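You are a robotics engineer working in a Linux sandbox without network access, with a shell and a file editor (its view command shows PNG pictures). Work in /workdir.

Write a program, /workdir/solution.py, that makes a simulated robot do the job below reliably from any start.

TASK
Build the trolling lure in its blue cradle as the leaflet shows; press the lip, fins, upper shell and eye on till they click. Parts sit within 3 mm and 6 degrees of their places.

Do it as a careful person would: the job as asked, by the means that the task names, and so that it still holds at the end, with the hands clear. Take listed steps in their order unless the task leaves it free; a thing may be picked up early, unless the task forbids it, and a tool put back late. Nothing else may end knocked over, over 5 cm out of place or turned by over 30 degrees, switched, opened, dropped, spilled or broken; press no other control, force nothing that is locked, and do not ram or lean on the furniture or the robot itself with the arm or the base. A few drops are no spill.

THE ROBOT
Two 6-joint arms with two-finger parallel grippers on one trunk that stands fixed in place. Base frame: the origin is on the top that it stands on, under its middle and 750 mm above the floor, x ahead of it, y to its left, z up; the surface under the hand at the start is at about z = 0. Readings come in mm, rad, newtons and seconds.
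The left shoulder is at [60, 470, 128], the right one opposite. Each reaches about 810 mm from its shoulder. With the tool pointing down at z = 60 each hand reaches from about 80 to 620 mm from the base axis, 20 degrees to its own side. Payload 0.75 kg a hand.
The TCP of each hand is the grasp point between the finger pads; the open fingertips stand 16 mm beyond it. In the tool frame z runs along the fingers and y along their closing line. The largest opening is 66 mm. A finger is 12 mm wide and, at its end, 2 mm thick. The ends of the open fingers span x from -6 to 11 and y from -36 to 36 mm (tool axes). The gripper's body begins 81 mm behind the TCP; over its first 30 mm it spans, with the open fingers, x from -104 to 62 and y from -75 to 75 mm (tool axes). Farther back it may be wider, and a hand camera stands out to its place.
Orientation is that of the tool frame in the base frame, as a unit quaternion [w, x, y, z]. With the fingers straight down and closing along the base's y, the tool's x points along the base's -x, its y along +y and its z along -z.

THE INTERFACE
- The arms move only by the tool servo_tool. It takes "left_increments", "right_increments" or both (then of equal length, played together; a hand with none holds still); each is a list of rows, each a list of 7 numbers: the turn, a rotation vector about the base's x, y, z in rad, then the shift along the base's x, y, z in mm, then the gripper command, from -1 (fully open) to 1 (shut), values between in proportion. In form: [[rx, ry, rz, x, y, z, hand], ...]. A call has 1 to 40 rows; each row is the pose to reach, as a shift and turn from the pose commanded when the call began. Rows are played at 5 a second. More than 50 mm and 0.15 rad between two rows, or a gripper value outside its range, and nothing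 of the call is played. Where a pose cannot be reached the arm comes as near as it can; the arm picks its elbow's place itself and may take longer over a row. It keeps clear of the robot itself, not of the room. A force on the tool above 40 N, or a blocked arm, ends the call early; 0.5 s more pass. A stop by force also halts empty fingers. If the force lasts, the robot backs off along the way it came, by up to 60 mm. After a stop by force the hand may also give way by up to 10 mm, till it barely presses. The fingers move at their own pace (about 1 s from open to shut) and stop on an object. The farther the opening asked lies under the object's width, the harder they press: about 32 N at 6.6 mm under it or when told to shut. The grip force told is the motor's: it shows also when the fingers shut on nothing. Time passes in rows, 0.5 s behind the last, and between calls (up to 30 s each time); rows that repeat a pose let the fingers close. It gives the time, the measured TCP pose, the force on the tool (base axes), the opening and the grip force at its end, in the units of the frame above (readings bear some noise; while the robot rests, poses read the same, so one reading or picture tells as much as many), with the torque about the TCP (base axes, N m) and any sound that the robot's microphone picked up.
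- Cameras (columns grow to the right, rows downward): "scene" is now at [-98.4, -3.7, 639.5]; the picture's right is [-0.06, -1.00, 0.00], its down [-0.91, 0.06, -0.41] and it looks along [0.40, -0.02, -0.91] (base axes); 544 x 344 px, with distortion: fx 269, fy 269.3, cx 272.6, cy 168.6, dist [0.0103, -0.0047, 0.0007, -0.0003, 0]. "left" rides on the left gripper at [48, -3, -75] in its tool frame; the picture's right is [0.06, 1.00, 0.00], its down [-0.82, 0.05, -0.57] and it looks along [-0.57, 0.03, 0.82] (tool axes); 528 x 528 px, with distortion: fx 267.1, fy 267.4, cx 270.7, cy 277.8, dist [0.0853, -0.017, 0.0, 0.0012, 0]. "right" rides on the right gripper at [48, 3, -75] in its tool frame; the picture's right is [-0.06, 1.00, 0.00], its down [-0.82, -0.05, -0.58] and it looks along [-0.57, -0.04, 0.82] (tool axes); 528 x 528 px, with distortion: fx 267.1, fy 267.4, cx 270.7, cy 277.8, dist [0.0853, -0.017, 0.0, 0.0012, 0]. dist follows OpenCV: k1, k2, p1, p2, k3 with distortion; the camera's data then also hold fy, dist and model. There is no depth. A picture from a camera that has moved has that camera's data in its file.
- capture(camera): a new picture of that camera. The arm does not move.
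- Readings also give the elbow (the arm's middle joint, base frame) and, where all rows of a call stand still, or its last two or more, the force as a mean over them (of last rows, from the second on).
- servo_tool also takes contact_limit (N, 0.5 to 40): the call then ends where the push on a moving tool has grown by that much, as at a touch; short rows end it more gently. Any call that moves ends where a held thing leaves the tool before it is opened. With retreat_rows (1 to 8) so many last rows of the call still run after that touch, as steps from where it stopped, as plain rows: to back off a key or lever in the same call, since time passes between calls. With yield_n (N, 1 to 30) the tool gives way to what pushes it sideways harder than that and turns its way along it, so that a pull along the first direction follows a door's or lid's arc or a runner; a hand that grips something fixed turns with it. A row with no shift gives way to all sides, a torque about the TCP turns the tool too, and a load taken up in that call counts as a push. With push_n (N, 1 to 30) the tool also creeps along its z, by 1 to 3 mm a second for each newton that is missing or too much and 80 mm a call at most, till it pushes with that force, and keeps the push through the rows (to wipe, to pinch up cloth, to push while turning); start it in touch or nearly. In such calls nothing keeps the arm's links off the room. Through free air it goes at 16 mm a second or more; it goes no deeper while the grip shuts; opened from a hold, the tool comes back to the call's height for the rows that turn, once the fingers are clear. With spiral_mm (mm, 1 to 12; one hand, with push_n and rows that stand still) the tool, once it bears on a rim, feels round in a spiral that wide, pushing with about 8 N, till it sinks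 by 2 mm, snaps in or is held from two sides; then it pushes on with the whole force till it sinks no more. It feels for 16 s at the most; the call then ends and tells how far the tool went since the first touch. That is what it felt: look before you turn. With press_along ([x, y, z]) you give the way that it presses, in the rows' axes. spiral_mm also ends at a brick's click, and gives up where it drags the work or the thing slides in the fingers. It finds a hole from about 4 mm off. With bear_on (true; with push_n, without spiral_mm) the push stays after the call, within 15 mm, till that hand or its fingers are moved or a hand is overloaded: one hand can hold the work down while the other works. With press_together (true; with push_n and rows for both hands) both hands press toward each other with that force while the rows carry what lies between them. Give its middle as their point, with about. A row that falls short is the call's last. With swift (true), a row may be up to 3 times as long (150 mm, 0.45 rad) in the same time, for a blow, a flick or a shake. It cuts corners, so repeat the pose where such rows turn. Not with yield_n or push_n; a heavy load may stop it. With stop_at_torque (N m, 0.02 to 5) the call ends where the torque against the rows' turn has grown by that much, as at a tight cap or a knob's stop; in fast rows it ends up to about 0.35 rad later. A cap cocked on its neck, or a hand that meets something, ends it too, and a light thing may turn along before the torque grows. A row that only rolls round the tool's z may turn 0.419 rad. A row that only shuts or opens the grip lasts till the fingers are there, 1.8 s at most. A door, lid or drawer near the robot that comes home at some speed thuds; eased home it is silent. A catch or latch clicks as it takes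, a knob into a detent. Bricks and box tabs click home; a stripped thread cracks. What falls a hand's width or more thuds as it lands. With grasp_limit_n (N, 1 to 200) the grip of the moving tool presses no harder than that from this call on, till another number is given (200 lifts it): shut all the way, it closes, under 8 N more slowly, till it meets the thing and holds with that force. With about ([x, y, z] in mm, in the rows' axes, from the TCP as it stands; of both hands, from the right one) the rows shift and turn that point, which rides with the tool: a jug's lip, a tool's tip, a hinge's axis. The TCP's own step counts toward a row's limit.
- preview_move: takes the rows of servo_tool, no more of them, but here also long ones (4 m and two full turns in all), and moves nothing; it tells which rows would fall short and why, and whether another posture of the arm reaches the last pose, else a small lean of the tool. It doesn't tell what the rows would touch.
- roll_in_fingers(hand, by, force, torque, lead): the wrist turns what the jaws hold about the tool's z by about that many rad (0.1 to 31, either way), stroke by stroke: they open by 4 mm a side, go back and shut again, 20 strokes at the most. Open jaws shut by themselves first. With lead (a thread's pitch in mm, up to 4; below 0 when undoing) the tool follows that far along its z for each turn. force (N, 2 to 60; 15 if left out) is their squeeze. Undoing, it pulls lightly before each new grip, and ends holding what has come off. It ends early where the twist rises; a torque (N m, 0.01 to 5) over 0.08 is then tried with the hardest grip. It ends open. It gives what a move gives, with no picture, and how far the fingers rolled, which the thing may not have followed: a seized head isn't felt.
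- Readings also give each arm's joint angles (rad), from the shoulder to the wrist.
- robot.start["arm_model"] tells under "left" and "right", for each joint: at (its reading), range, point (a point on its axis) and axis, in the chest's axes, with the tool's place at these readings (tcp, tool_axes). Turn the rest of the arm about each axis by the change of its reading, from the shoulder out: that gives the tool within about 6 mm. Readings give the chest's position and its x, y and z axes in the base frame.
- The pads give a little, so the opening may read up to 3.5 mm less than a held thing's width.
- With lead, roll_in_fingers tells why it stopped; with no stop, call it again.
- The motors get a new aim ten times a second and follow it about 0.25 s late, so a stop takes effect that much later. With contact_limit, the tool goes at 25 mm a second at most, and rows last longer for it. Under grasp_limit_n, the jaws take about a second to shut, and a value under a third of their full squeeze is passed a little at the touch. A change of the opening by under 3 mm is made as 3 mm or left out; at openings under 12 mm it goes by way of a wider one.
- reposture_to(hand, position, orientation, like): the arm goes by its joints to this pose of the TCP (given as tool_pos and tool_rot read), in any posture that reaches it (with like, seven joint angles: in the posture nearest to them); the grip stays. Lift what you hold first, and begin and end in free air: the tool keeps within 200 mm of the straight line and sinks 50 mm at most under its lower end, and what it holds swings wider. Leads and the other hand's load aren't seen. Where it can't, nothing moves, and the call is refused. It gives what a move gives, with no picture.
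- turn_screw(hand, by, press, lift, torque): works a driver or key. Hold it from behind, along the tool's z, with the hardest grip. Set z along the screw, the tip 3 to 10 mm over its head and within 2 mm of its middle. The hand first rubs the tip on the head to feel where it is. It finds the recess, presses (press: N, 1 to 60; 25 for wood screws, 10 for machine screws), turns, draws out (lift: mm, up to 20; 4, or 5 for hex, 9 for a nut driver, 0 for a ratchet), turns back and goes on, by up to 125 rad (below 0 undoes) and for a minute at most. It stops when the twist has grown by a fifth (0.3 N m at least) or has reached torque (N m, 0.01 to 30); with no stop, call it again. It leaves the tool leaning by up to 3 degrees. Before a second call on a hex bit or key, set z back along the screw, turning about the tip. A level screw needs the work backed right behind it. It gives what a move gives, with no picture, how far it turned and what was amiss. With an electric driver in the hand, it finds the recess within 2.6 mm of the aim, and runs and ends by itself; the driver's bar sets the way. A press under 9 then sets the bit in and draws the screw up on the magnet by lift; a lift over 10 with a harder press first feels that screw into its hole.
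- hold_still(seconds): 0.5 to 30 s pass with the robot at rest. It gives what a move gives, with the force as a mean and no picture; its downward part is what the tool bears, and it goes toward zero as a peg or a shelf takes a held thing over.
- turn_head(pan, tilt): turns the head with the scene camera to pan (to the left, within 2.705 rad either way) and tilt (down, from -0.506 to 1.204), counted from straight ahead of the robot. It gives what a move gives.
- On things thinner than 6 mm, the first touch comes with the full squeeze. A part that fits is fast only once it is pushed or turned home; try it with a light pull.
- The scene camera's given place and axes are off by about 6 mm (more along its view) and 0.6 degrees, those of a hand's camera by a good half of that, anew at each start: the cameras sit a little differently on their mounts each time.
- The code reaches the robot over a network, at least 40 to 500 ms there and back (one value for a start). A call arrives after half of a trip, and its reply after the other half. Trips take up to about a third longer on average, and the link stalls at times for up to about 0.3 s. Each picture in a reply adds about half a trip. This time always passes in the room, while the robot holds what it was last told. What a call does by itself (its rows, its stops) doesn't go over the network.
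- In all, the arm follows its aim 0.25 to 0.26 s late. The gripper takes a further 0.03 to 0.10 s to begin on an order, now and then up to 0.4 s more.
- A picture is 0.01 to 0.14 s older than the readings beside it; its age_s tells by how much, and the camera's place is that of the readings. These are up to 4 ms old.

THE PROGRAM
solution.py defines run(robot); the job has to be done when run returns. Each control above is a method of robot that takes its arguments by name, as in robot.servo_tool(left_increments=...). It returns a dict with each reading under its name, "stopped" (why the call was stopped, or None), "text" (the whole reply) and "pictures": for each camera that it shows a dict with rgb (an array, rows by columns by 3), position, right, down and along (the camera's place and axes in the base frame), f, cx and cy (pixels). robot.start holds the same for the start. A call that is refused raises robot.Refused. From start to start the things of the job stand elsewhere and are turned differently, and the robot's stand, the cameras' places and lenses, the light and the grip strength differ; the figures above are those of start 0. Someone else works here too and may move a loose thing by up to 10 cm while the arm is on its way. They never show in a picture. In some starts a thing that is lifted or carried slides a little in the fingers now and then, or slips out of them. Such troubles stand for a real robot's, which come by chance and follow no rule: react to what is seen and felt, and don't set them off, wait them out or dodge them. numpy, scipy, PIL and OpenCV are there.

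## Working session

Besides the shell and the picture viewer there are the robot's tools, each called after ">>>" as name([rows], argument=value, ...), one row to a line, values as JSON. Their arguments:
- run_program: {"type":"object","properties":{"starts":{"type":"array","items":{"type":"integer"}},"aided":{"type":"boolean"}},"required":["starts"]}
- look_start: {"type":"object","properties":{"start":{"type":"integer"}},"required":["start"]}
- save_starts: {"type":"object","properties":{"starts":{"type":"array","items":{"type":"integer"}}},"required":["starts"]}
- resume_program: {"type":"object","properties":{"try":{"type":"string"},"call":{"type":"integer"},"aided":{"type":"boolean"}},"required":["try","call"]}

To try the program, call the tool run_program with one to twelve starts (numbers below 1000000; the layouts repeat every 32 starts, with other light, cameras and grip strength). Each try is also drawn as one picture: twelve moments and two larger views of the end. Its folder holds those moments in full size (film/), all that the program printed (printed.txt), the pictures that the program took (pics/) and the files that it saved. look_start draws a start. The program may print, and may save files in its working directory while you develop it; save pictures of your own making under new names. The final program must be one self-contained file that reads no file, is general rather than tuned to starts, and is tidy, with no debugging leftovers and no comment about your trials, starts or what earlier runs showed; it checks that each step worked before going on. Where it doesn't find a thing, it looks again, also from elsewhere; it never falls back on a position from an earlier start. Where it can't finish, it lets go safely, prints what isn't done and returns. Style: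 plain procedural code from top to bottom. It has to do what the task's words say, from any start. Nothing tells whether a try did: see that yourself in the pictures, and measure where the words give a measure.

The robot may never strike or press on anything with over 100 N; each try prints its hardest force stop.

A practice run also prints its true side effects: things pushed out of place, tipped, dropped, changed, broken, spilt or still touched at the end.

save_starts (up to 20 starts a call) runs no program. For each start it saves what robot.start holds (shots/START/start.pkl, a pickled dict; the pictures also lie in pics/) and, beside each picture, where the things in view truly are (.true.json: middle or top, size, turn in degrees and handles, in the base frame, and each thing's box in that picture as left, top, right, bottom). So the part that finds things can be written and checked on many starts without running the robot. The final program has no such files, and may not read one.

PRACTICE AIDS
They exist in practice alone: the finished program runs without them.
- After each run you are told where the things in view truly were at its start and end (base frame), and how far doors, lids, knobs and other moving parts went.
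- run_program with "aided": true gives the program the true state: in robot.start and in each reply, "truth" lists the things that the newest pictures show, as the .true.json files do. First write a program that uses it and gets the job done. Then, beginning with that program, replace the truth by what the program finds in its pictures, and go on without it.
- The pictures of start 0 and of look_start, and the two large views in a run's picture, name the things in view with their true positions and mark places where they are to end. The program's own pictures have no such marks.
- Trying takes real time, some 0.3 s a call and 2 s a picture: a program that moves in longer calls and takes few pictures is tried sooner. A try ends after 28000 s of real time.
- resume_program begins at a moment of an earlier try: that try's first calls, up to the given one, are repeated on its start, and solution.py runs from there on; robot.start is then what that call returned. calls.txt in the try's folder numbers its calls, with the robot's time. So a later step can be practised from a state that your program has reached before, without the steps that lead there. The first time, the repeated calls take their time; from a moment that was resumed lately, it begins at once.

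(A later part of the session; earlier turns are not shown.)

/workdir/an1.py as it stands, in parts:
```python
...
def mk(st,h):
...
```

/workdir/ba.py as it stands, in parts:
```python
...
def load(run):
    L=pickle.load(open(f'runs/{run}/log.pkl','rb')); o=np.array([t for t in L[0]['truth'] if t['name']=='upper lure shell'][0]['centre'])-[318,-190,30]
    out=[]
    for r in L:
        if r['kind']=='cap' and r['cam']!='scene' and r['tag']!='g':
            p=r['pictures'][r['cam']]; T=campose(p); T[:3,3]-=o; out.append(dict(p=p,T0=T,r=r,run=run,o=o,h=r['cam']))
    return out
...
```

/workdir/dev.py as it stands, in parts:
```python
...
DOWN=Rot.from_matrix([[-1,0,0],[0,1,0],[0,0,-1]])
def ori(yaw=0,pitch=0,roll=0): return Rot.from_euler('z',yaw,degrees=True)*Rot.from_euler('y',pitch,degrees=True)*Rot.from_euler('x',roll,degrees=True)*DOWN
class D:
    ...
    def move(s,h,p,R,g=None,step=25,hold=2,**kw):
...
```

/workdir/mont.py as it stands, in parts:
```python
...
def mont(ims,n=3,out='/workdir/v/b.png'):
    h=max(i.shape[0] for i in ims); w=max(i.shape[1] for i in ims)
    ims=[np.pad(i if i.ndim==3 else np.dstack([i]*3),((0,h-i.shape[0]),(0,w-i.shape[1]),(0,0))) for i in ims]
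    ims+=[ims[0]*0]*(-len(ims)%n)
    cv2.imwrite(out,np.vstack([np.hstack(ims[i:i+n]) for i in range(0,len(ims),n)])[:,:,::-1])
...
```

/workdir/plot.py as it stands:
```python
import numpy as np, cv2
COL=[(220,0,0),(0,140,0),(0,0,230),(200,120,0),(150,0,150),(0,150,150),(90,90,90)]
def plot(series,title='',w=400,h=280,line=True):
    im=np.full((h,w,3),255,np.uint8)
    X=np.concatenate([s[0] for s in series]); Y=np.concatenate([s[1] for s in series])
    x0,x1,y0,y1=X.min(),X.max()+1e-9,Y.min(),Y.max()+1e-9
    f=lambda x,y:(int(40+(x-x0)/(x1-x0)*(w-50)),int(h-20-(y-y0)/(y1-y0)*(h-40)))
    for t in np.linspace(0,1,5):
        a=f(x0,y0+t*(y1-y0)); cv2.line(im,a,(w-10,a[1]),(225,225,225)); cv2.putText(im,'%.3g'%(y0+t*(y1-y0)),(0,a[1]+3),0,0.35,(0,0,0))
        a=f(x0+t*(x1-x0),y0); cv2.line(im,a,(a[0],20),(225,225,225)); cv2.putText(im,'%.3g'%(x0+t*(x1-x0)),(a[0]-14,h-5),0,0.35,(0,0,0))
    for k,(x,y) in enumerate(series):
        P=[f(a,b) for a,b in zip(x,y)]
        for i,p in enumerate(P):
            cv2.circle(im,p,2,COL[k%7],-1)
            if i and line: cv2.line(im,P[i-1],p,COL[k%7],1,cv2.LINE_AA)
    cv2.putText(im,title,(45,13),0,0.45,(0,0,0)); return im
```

>>> run_program(starts=[4], aided=true)

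```text
start 4: the program ran to its end; ended at 228 s after 111 calls; force stops 0; side effects: none; picture: runs/009_start4/film.png
truly, at the start (base frame, mm): lower lure shell middle [318.0, 129.0, 24.0], turned -90.0 degrees; lead ballast weight middle [300.0, 257.0, 21.0], turned 109.0 degrees; lead ballast weight middle [138.0, 299.0, 21.0], turned -150.0 degrees; brass ballast weight middle [197.0, 195.0, 20.0], turned 141.0 degrees; brass ballast weight middle [81.0, 162.0, 20.0], turned -64.0 degrees; rattle ball middle [270.0, 148.0, 16.0], turned -160.0 degrees; rattle ball middle [371.0, -59.0, 6.0], turned -145.0 degrees; hook swivel middle [240.0, 88.0, 23.0], turned -90.0 degrees; hook swivel middle [240.0, 26.0, 23.0], turned -90.0 degrees; hook swivel middle [240.0, -36.0, 23.0], turned -90.0 degrees; diving lip middle [246.0, -133.0, 31.0], turned -130.0 degrees; tail fin middle [137.0, -259.0, 14.0], turned -82.0 degrees; back fin middle [237.0, -316.0, 9.0], turned -174.0 degrees; belly fin middle [66.0, -97.0, 9.0], turned -144.0 degrees; upper lure shell middle [318.0, -140.0, 30.0], turned -90.0 degrees; lure eye middle [308.0, -289.0, 17.0], turned -43.0 degrees
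truly, at the end (base frame, mm): lower lure shell middle [318.0, 129.0, 24.0], turned -90.0 degrees; lead ballast weight middle [300.0, 257.0, 21.0], turned 109.0 degrees; lead ballast weight middle [138.0, 299.0, 21.0], turned -150.0 degrees; brass ballast weight middle [197.0, 195.0, 20.0], turned 141.0 degrees; brass ballast weight middle [81.0, 162.0, 20.0], turned -64.0 degrees; rattle ball middle [270.0, 148.0, 16.0], turned -160.0 degrees; rattle ball middle [371.0, -59.0, 6.0], turned -145.0 degrees; hook swivel middle [240.0, 88.0, 23.0], turned -90.0 degrees; hook swivel middle [240.0, 26.0, 23.0], turned -90.0 degrees; hook swivel middle [240.0, -36.0, 23.0], turned -90.0 degrees; diving lip middle [246.0, -133.0, 31.0], turned -130.0 degrees; tail fin middle [137.0, -259.0, 14.0], turned -82.0 degrees; back fin middle [237.0, -316.0, 9.0], turned -174.0 degrees; belly fin middle [66.0, -97.0, 9.0], turned -144.0 degrees; upper lure shell middle [318.0, -140.0, 30.0], turned -90.0 degrees; lure eye middle [308.0, -289.0, 17.0], turned -43.0 degrees
0.02 5 0 dpos [0.1  0.11 0.13] dF [0.76 0.86 0.66] dq [0.6  0.78 0.39 0.   0.8  0.83] x [-0.3 -0.3 -0.4 -0.6 -0.7 -0.8 -1.1 -1.3 -1.6 -1.7 -1.5 -1.6]
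0.05 5 0 dpos [0.08 0.17 0.13] dF [0.79 1.39 0.8 ] dq [0.14 0.62 0.83 0.29 0.94 0.29] x [-1.7 -1.7 -1.9 -1.9 -1.9 -1.9 -1.9 -1.8 -1.8 -1.8 -1.8 -1.8]
0.1 5 0 dpos [0.13 0.19 0.18] dF [0.66 1.23 0.85] dq [0.14 0.57 1.1  0.   1.84 0.  ] x [-1.9 -1.8 -1.8 -1.8 -1.7 -1.8 -2.  -2.1 -2.1 -2.3 -2.1 -1.9]
0.2 5 0 dpos [0.19 0.29 0.56] dF [0.87 1.06 0.77] dq [0.21 0.43 1.9  0.   1.58 0.  ] x [-1.8 -1.7 -1.6 -1.3 -1.4 -1.3 -1.3 -1.3 -1.9 -1.8 -1.7 -1.6]
0.5 1 0 dpos [0.12 0.24 0.15] dF [0.66 0.81 0.8 ] dq [0.   0.   0.78 0.   1.71 0.14] x [-1.4 -1.4 -1.4 -1.4 -1.4 -1.7 -1.8 -1.7 -1.7 -2.1 -2.  -2.1]
0.5 5 0 dpos [0.26 0.41 0.92] dF [1.06 0.96 0.77] dq [0.43 1.28 2.3  0.   1.91 0.  ] x [-2.2 -1.7 -1.4 -1.5 -1.9 -1.5 -1.7 -1.6 -1.6 -1.4 -1.6 -1.7]
0.5 5 4 dpos [0.32 0.61 1.08] dF [0.78 1.17 0.91] dq [0.29 0.9  3.45 0.   3.2  0.14] x [-1.2 -1.2 -1.9 -2.3 -2.4 -2.4 -2.8 -2.3 -2.5 -2.1 -2.2 -2.6]
2 1 0 dpos [0.27 0.49 0.71] dF [0.66 0.82 0.81] dq [0.21 0.14 2.44 0.14 1.5  0.  ] x [-2.5 -1.9 -1.7 -1.2 -1.4 -1.3 -1.7 -1.6 -1.5 -1.6 -1.7 -1.5]
2 2 4 dpos [0.4  0.7  1.07] dF [0.58 1.04 0.87] dq [0.51 0.82 3.06 0.14 1.32 0.14] x [-1.8 -2.9 -3.1 -2.4 -2.6 -2.4 -2.3 -2.6 -2.3 -2.4 -2.6 -1.9]
```

```bash
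cd /workdir; cat > an7.py <<'EOF'
from an1 import *; from plot import *; from mont import mont
ims=[]
for run,h in (('007_start4','left'),('007_start13','right')):
    log,c,b=pickle.load(open(f'runs/{run}/id.pkl','rb')); st=pickle.load(open('shots/'+run.split('start')[1]+'/start.pkl','rb'))
    fk,ik=mk(st,h); E=[];TA=[];Q=[];C=[]
    for l in log:
        q=l['q0'][h]+l['q'][h]/1000; T=fk(q)
        Jm=np.array([np.r_[(fk(q+1e-5*e)[:3,3]-T[:3,3])/1e3,Rot.from_matrix(fk(q+1e-5*e)[:3,:3]@T[:3,:3].T).as_rotvec()]/1e-5 for e in np.eye(6)])
        TA.append(Jm@np.r_[l['r'][h+'_ft_force'],l['r'][h+'_wrist_torque']]); C.append(np.array(l['seq'][h][-1])*np.ones(6)); Q.append(l['q'][h])
    C=np.array(C);TA=np.array(TA);Q=np.array(Q); n=np.arange(len(C))
    for j,k in ((2,200),(4,60)):
        ims.append(plot([(n[94:],Q[94:,j]),(n[94:],Q[94:,j]-TA[94:,j]/k*1000),(n[94:],C[94:,j]-c[h][j])],f'{run} j{j} q(red), q+tau/k(green), cmd(blue)',w=800))
    print(np.corrcoef((TA[94:]).T))
mont(ims,2)
EOF
python3 an7.py
```

```text
[[ 1.   -0.   -0.04  0.93 -0.02 -0.03]
 [-0.    1.    0.81  0.12  0.56  0.09]
 [-0.04  0.81  1.    0.1   0.92  0.14]
 [ 0.93  0.12  0.1   1.    0.11  0.24]
 [-0.02  0.56  0.92  0.11  1.    0.13]
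 [-0.03  0.09  0.14  0.24  0.13  1.  ]]
[[ 1.    0.32  0.27  0.95  0.13 -0.06]
 [ 0.32  1.    0.84  0.37  0.56  0.31]
 [ 0.27  0.84  1.    0.33  0.9   0.3 ]
 [ 0.95  0.37  0.33  1.    0.21  0.14]
 [ 0.13  0.56  0.9   0.21  1.    0.25]
 [-0.06  0.31  0.3   0.14  0.25  1.  ]]
```

View /workdir/v/b.png

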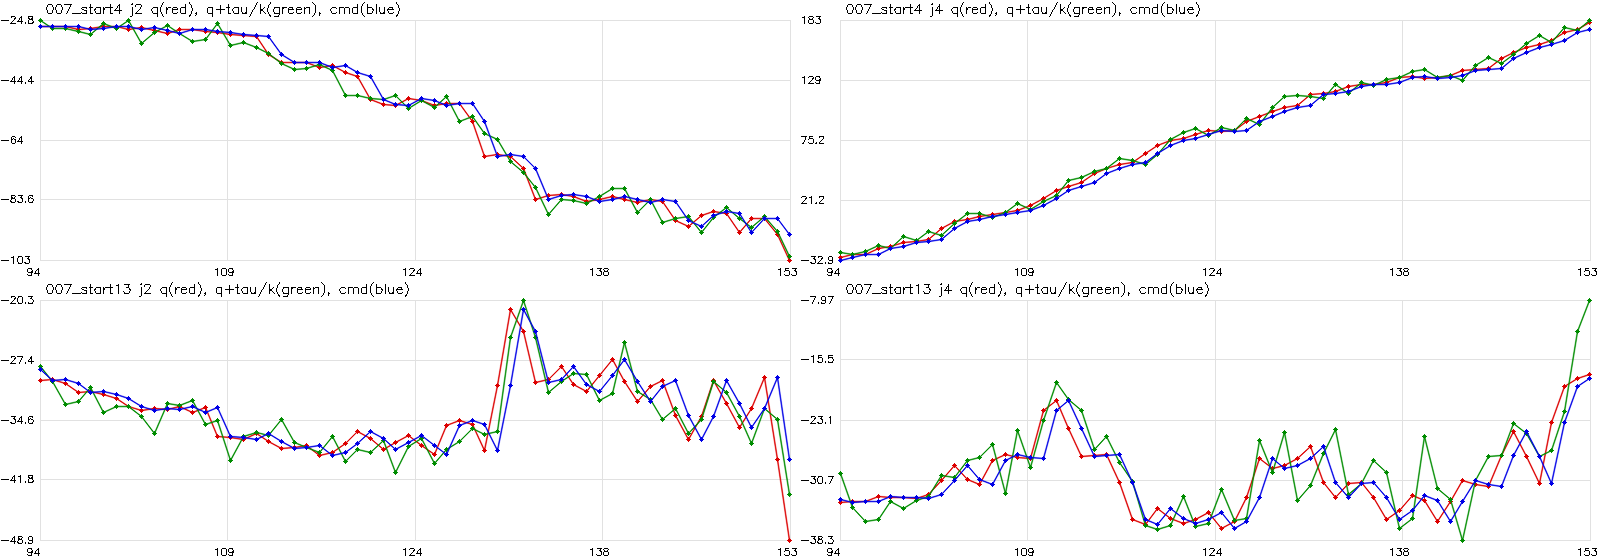

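```bash
cd /workdir; cat > solution.py <<'EOF'
import sys,time; sys.path.insert(0,'/workdir')
from dev import *
from an1 import mk,J
from plot import *; from mont import mont
def run(robot):
    d=D(robot); H=('left','right'); K={h:mk(robot.start,h) for h in H}; q0={}; cur={}; ims=[]
    for h,y in zip(H,(130,-130)):
        p=np.array([220,y,150.]); r=d.move(h,p,ori()); q0[h]=K[h][1](p,DOWN.as_matrix(),np.array(r[h+'_joint angles'])[J]); cur[h]=np.zeros(6)
    robot.hold_still(seconds=30)
    for js in ((0,5),(2,4)):
        X=[];Y={h:[] for h in H}
        for k in list(range(0,30))+list(range(30,0,-1))+list(range(0,31)):
            A={}
            for h,j in zip(H,js):
                fk=K[h][0]; T0=fk(q0[h]+cur[h]/1000); cur[h][j]=k; T=fk(q0[h]+cur[h]/1000)
                A[h+'_increments']=[[*Rot.from_matrix(T[:3,:3]@T0[:3,:3].T).as_rotvec(),*(T[:3,3]-T0[:3,3]),-1]]
            r=robot.servo_tool(**A); X.append(k)
            for h in H:
                qj=np.array(r[h+'_joint angles'])[J]; fk=K[h][0]
                from scipy.optimize import least_squares
                Y[h].append((least_squares(lambda q:np.r_[(fk(q)[:3,3]-r[h+'_tool_pos'])/0.05,(q-qj)/0.0005],qj).x-q0[h])*1000)
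        for h,j in zip(H,js):
            y=np.array(Y[h]); X=np.array(X); ims.append(plot([(X[a:b],y[a:b,j]) for a,b in((0,31),(30,61),(60,91))],f'j{j}',w=400,h=350))
            ims.append(plot([(np.arange(91),y[:,i]-y[0,i]) for i in range(6) if i!=j],'others',w=400,h=350))
    mont(ims,4)
EOF
```

```text
(no output)
```

>>> run_program(starts=[4], aided=true)

```text
start 4: the program ran to its end; ended at 245 s after 185 calls; force stops 0; side effects: none; picture: runs/010_start4/film.png
truly, at the start (base frame, mm): lower lure shell middle [318.0, 129.0, 24.0], turned -90.0 degrees; lead ballast weight middle [300.0, 257.0, 21.0], turned 109.0 degrees; lead ballast weight middle [138.0, 299.0, 21.0], turned -150.0 degrees; brass ballast weight middle [197.0, 195.0, 20.0], turned 141.0 degrees; brass ballast weight middle [81.0, 162.0, 20.0], turned -64.0 degrees; rattle ball middle [270.0, 148.0, 16.0], turned -160.0 degrees; rattle ball middle [371.0, -59.0, 6.0], turned -145.0 degrees; hook swivel middle [240.0, 88.0, 23.0], turned -90.0 degrees; hook swivel middle [240.0, 26.0, 23.0], turned -90.0 degrees; hook swivel middle [240.0, -36.0, 23.0], turned -90.0 degrees; diving lip middle [246.0, -133.0, 31.0], turned -130.0 degrees; tail fin middle [137.0, -259.0, 14.0], turned -82.0 degrees; back fin middle [237.0, -316.0, 9.0], turned -174.0 degrees; belly fin middle [66.0, -97.0, 9.0], turned -144.0 degrees; upper lure shell middle [318.0, -140.0, 30.0], turned -90.0 degrees; lure eye middle [308.0, -289.0, 17.0], turned -43.0 degrees
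truly, at the end (base frame, mm): lower lure shell middle [318.0, 129.0, 24.0], turned -90.0 degrees; lead ballast weight middle [300.0, 257.0, 21.0], turned 109.0 degrees; lead ballast weight middle [138.0, 299.0, 21.0], turned -150.0 degrees; brass ballast weight middle [197.0, 195.0, 20.0], turned 141.0 degrees; brass ballast weight middle [81.0, 162.0, 20.0], turned -64.0 degrees; rattle ball middle [270.0, 148.0, 16.0], turned -160.0 degrees; rattle ball middle [371.0, -59.0, 6.0], turned -145.0 degrees; hook swivel middle [240.0, 88.0, 23.0], turned -90.0 degrees; hook swivel middle [240.0, 26.0, 23.0], turned -90.0 degrees; hook swivel middle [240.0, -36.0, 23.0], turned -90.0 degrees; diving lip middle [246.0, -133.0, 31.0], turned -130.0 degrees; tail fin middle [137.0, -259.0, 14.0], turned -82.0 degrees; back fin middle [237.0, -316.0, 9.0], turned -174.0 degrees; belly fin middle [66.0, -97.0, 9.0], turned -144.0 degrees; upper lure shell middle [318.0, -140.0, 30.0], turned -90.0 degrees; lure eye middle [308.0, -289.0, 17.0], turned -43.0 degrees
```

View /workdir/v/b.png

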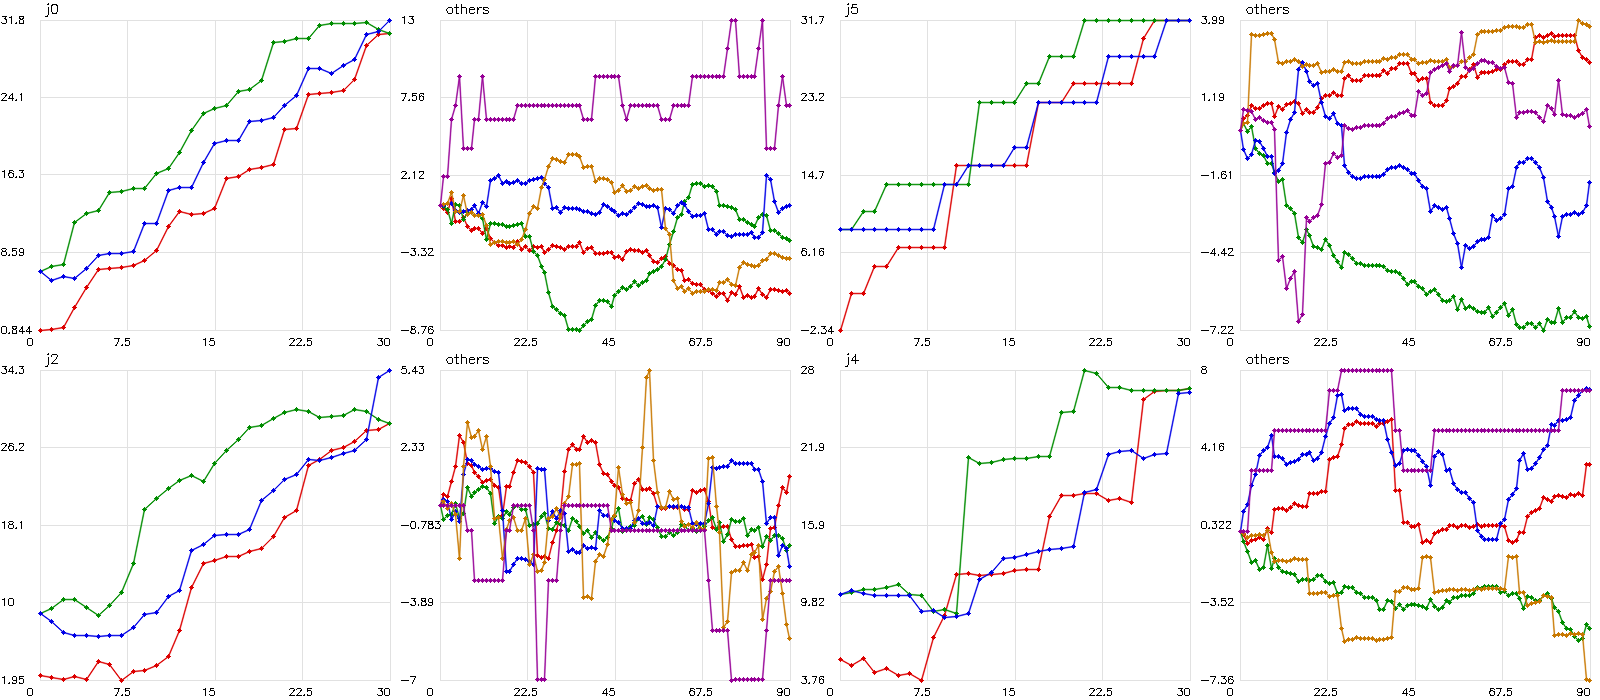

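```bash
cd /workdir
cat > solution.py <<'EOF'
import sys,time; sys.path.insert(0,'/workdir')
from dev import *
from plot import *; from mont import mont
def run(robot):
    d=D(robot); H=('left','right'); ims=[]; B={}
    for h,y in zip(H,(130,-130)):
        p=np.array([220,y,150.]); r=d.move(h,p,ori()); u=p-[60,470*np.sign(y),150]; u/=np.linalg.norm(u); B[h]=np.array([np.cross([0,0,1],u),u,[0,0,1]])
    r=robot.hold_still(seconds=30)
    for js in ((0,1),(2,0)):
        X=[];Y={h:[] for h in H}; Q={h:[] for h in H}; last=0; p0={h:np.array(r[h+'_tool_pos']) for h in H}
        for k in list(range(0,30))+list(range(30,0,-1))+list(range(0,31)):
            r=robot.servo_tool(**{h+'_increments':[[0,0,0,*(B[h][j]*0.2*(k-last)),-1]] for h,j in zip(H,js)}); X.append(k*0.2); last=k
            for h in H: Y[h].append(B[h]@(r[h+'_tool_pos']-p0[h])); Q[h].append(np.array(r[h+'_joint angles'])[[0,1,3,4,5,6]]*1000)
        for h,j in zip(H,js):
            y=np.array(Y[h]); X=np.array(X); q=np.array(Q[h]); n=np.arange(91)
            ims.append(plot([(n,y[:,i]) for i in range(3)]+[(n,X)],f'axis {j}: lat,rad,z,cmd',w=400,h=350))
            ims.append(plot([(n,q[:,i]-q[0,i]) for i in range(6)],'joints',w=400,h=350))
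    mont(ims,4)
EOF
```

```text
(no output)
```

>>> run_program(starts=[4], aided=true)

```text
start 4: the program ran to its end; ended at 243 s after 185 calls; force stops 0; side effects: none; picture: runs/011_start4/film.png
truly, at the start (base frame, mm): lower lure shell middle [318.0, 129.0, 24.0], turned -90.0 degrees; lead ballast weight middle [300.0, 257.0, 21.0], turned 109.0 degrees; lead ballast weight middle [138.0, 299.0, 21.0], turned -150.0 degrees; brass ballast weight middle [197.0, 195.0, 20.0], turned 141.0 degrees; brass ballast weight middle [81.0, 162.0, 20.0], turned -64.0 degrees; rattle ball middle [270.0, 148.0, 16.0], turned -160.0 degrees; rattle ball middle [371.0, -59.0, 6.0], turned -145.0 degrees; hook swivel middle [240.0, 88.0, 23.0], turned -90.0 degrees; hook swivel middle [240.0, 26.0, 23.0], turned -90.0 degrees; hook swivel middle [240.0, -36.0, 23.0], turned -90.0 degrees; diving lip middle [246.0, -133.0, 31.0], turned -130.0 degrees; tail fin middle [137.0, -259.0, 14.0], turned -82.0 degrees; back fin middle [237.0, -316.0, 9.0], turned -174.0 degrees; belly fin middle [66.0, -97.0, 9.0], turned -144.0 degrees; upper lure shell middle [318.0, -140.0, 30.0], turned -90.0 degrees; lure eye middle [308.0, -289.0, 17.0], turned -43.0 degrees
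truly, at the end (base frame, mm): lower lure shell middle [318.0, 129.0, 24.0], turned -90.0 degrees; lead ballast weight middle [300.0, 257.0, 21.0], turned 109.0 degrees; lead ballast weight middle [138.0, 299.0, 21.0], turned -150.0 degrees; brass ballast weight middle [197.0, 195.0, 20.0], turned 141.0 degrees; brass ballast weight middle [81.0, 162.0, 20.0], turned -64.0 degrees; rattle ball middle [270.0, 148.0, 16.0], turned -160.0 degrees; rattle ball middle [371.0, -59.0, 6.0], turned -145.0 degrees; hook swivel middle [240.0, 88.0, 23.0], turned -90.0 degrees; hook swivel middle [240.0, 26.0, 23.0], turned -90.0 degrees; hook swivel middle [240.0, -36.0, 23.0], turned -90.0 degrees; diving lip middle [246.0, -133.0, 31.0], turned -130.0 degrees; tail fin middle [137.0, -259.0, 14.0], turned -82.0 degrees; back fin middle [237.0, -316.0, 9.0], turned -174.0 degrees; belly fin middle [66.0, -97.0, 9.0], turned -144.0 degrees; upper lure shell middle [318.0, -140.0, 30.0], turned -90.0 degrees; lure eye middle [308.0, -289.0, 17.0], turned -43.0 degrees
```

View /workdir/v/b.png

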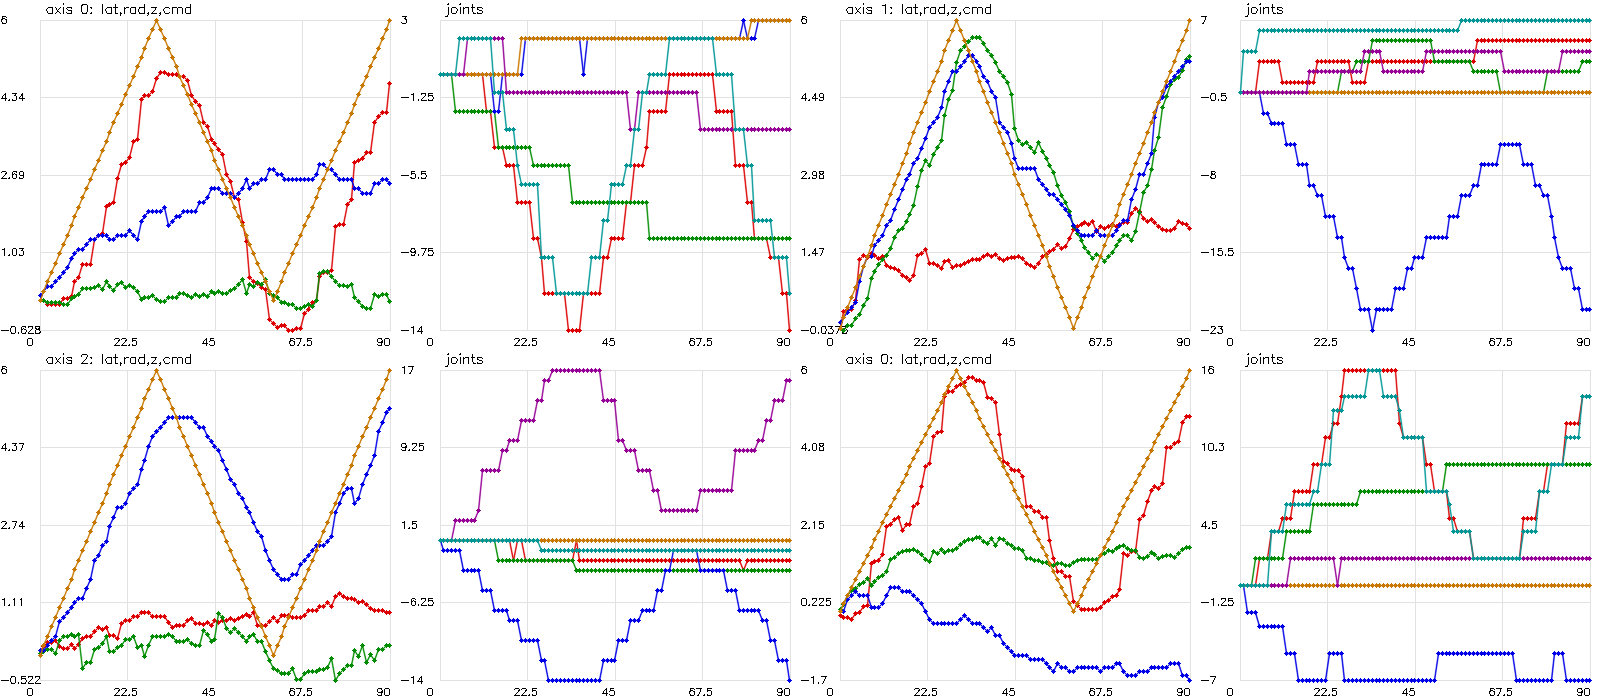

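```bash
cd /workdir && ls && cat dev.py geo.py mont.py
```

```text
EL.pkl
EL2.pkl
EL3.pkl
V.pkl
__pycache__
an1.py
an2.py
an3.py
an4.py
an5.py
an6.py
an7.py
ba.py
ba2.py
ba3.py
ba4.py
dev.py
geo.py
grid.pkl
mont.py
pics
plot.py
runs
shots
solution.py
start0
v
import numpy as np, cv2, pickle
from scipy.spatial.transform import Rotation as Rot
np.set_printoptions(precision=2,suppress=True,linewidth=170)
def quat(q): return Rot.from_quat([q[1],q[2],q[3],q[0]])
DOWN=Rot.from_matrix([[-1,0,0],[0,1,0],[0,0,-1]])
def ori(yaw=0,pitch=0,roll=0): return Rot.from_euler('z',yaw,degrees=True)*Rot.from_euler('y',pitch,degrees=True)*Rot.from_euler('x',roll,degrees=True)*DOWN
class D:
    def __init__(s,robot):
        s.r=robot; st=robot.start; s.log=[dict(st,kind='start')]
        s.cmd={h:[np.array(st[h+'_tool_pos']),quat(st[h+'_tool_rot'])] for h in ('left','right')}
        s.g={'left':-1,'right':-1}; s.last=st
        s.truth=st.get('truth')
    def rec(s,r,**k):
        r=dict(r); r.pop('text',None); r.update(k); r['cmd']={h:(v[0].copy(),v[1].as_matrix()) for h,v in s.cmd.items()}
        s.log.append(r); s.last=r; return r
    def move(s,h,p,R,g=None,step=25,hold=2,**kw):
        if g is not None: s.g[h]=g
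        p0,R0=s.cmd[h]; d=np.array(p)-p0; rv=(R*R0.inv()).as_rotvec()
        n=int(max(1,np.ceil(np.linalg.norm(d)/step),np.ceil(np.linalg.norm(rv)/0.1)))
        n=min(n,40-hold)
        rows=[[*(rv*k/n),*(d*k/n),s.g[h]] for k in list(range(1,n+1))+[n]*hold]
        r=s.r.servo_tool(**{h+'_increments':rows},**kw)
        s.cmd[h]=[np.array(p,float),R]
        if r['stopped']: print('stopped',r['stopped'])
        return s.rec(r,kind='move',hand=h)
    def cap(s,c,tag=''):
        return s.rec(s.r.capture(camera=c),kind='cap',cam=c,tag=tag)
    def save(s): pickle.dump(s.log,open('log.pkl','wb'))
    def find(s,name):
        T=s.truth['things'] if isinstance(s.truth,dict) else s.truth
        return [t for t in T if t['name']==name]
import numpy as np, cv2
from scipy.spatial.transform import Rotation as Rot
np.set_printoptions(precision=2,suppress=True,linewidth=170)
def campose(p):
    R=np.array([p['right'],p['down'],p['along']],float).T
    u,_,vt=np.linalg.svd(R); T=np.eye(4); T[:3,:3]=u@vt; T[:3,3]=p['position']; return T
def proj(p,T,X):
    c=(np.asarray(X,float)-T[:3,3])@T[:3,:3]
    z=np.maximum(c[...,2],1e-3); x=c[...,0]/z; y=c[...,1]/z; r2=np.minimum(x*x+y*y,3.0)
    k1,k2,p1,p2,k3=p['dist']; f=1+r2*(k1+r2*(k2+r2*k3))
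    return np.stack([p['f']*(x*f+2*p1*x*y+p2*(r2+2*x*x))+p['cx'],p['fy']*(y*f+p1*(r2+2*y*y)+2*p2*x*y)+p['cy']],-1)
def rays(p,T,uv):
    K=np.array([[p['f'],0,p['cx']],[0,p['fy'],p['cy']],[0,0,1.]])
    n=cv2.undistortPointsIter(np.asarray(uv,float).reshape(-1,1,2),K,np.array(p['dist'],float),None,None,(3,30,1e-6)).reshape(-1,2)
    return np.c_[n,np.ones(len(n))]@T[:3,:3].T
def onplane(p,T,uv,z):
    d=rays(p,T,uv); return T[:3,3]+d*((z-T[2,3])/d[:,2])[:,None]
def ortho(p,T,x0,x1,y0,y1,z,s,grid=0):
    xs=np.arange(x1,x0,-1/s); ys=np.arange(y1,y0,-1/s)
    X=np.stack([*np.meshgrid(xs,ys,indexing='ij'),np.full((len(xs),len(ys)),z)],-1)
    uv=proj(p,T,X).astype(np.float32)
    im=cv2.remap(p['rgb'],uv[...,0],uv[...,1],cv2.INTER_CUBIC)
    if grid: ticks(im,x0,x1,y0,y1,s,grid)
    return im
def ticks(im,x0,x1,y0,y1,s,grid):
    gx=np.arange(np.ceil(x0/grid)*grid,x1,grid); gy=np.arange(np.ceil(y0/grid)*grid,y1,grid)
    for x in gx:
        cv2.putText(im,str(int(x)),(0,int((x1-x)*s)+4),0,0.4,(0,255,255),1)
        for y in gy: cv2.circle(im,(int(round((y1-y)*s)),int(round((x1-x)*s))),1,(0,255,255),-1)
    for y in gy: cv2.putText(im,str(int(y)),(int((y1-y)*s)-12,10),0,0.4,(0,255,255),1)
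import sys,pickle,cv2,numpy as np
def caps(run):
    return [r for r in pickle.load(open(f'/workdir/runs/{run}/log.pkl','rb')) if r['kind']=='cap']
def mont(ims,n=3,out='/workdir/v/b.png'):
    h=max(i.shape[0] for i in ims); w=max(i.shape[1] for i in ims)
    ims=[np.pad(i if i.ndim==3 else np.dstack([i]*3),((0,h-i.shape[0]),(0,w-i.shape[1]),(0,0))) for i in ims]
    ims+=[ims[0]*0]*(-len(ims)%n)
    cv2.imwrite(out,np.vstack([np.hstack(ims[i:i+n]) for i in range(0,len(ims),n)])[:,:,::-1])
if __name__=='__main__':
    C=caps(sys.argv[1]); idx=eval(sys.argv[2]); rows=int(sys.argv[3]) if len(sys.argv)>3 else 528
    ims=[]
    for i in idx:
        im=C[i]['pictures'][C[i]['cam']]['rgb'][:rows].copy(); cv2.putText(im,str(i),(4,16),0,0.6,(0,255,255),2); ims.append(im)
    mont(ims,out=sys.argv[4] if len(sys.argv)>4 else '/workdir/v/b.png')
```

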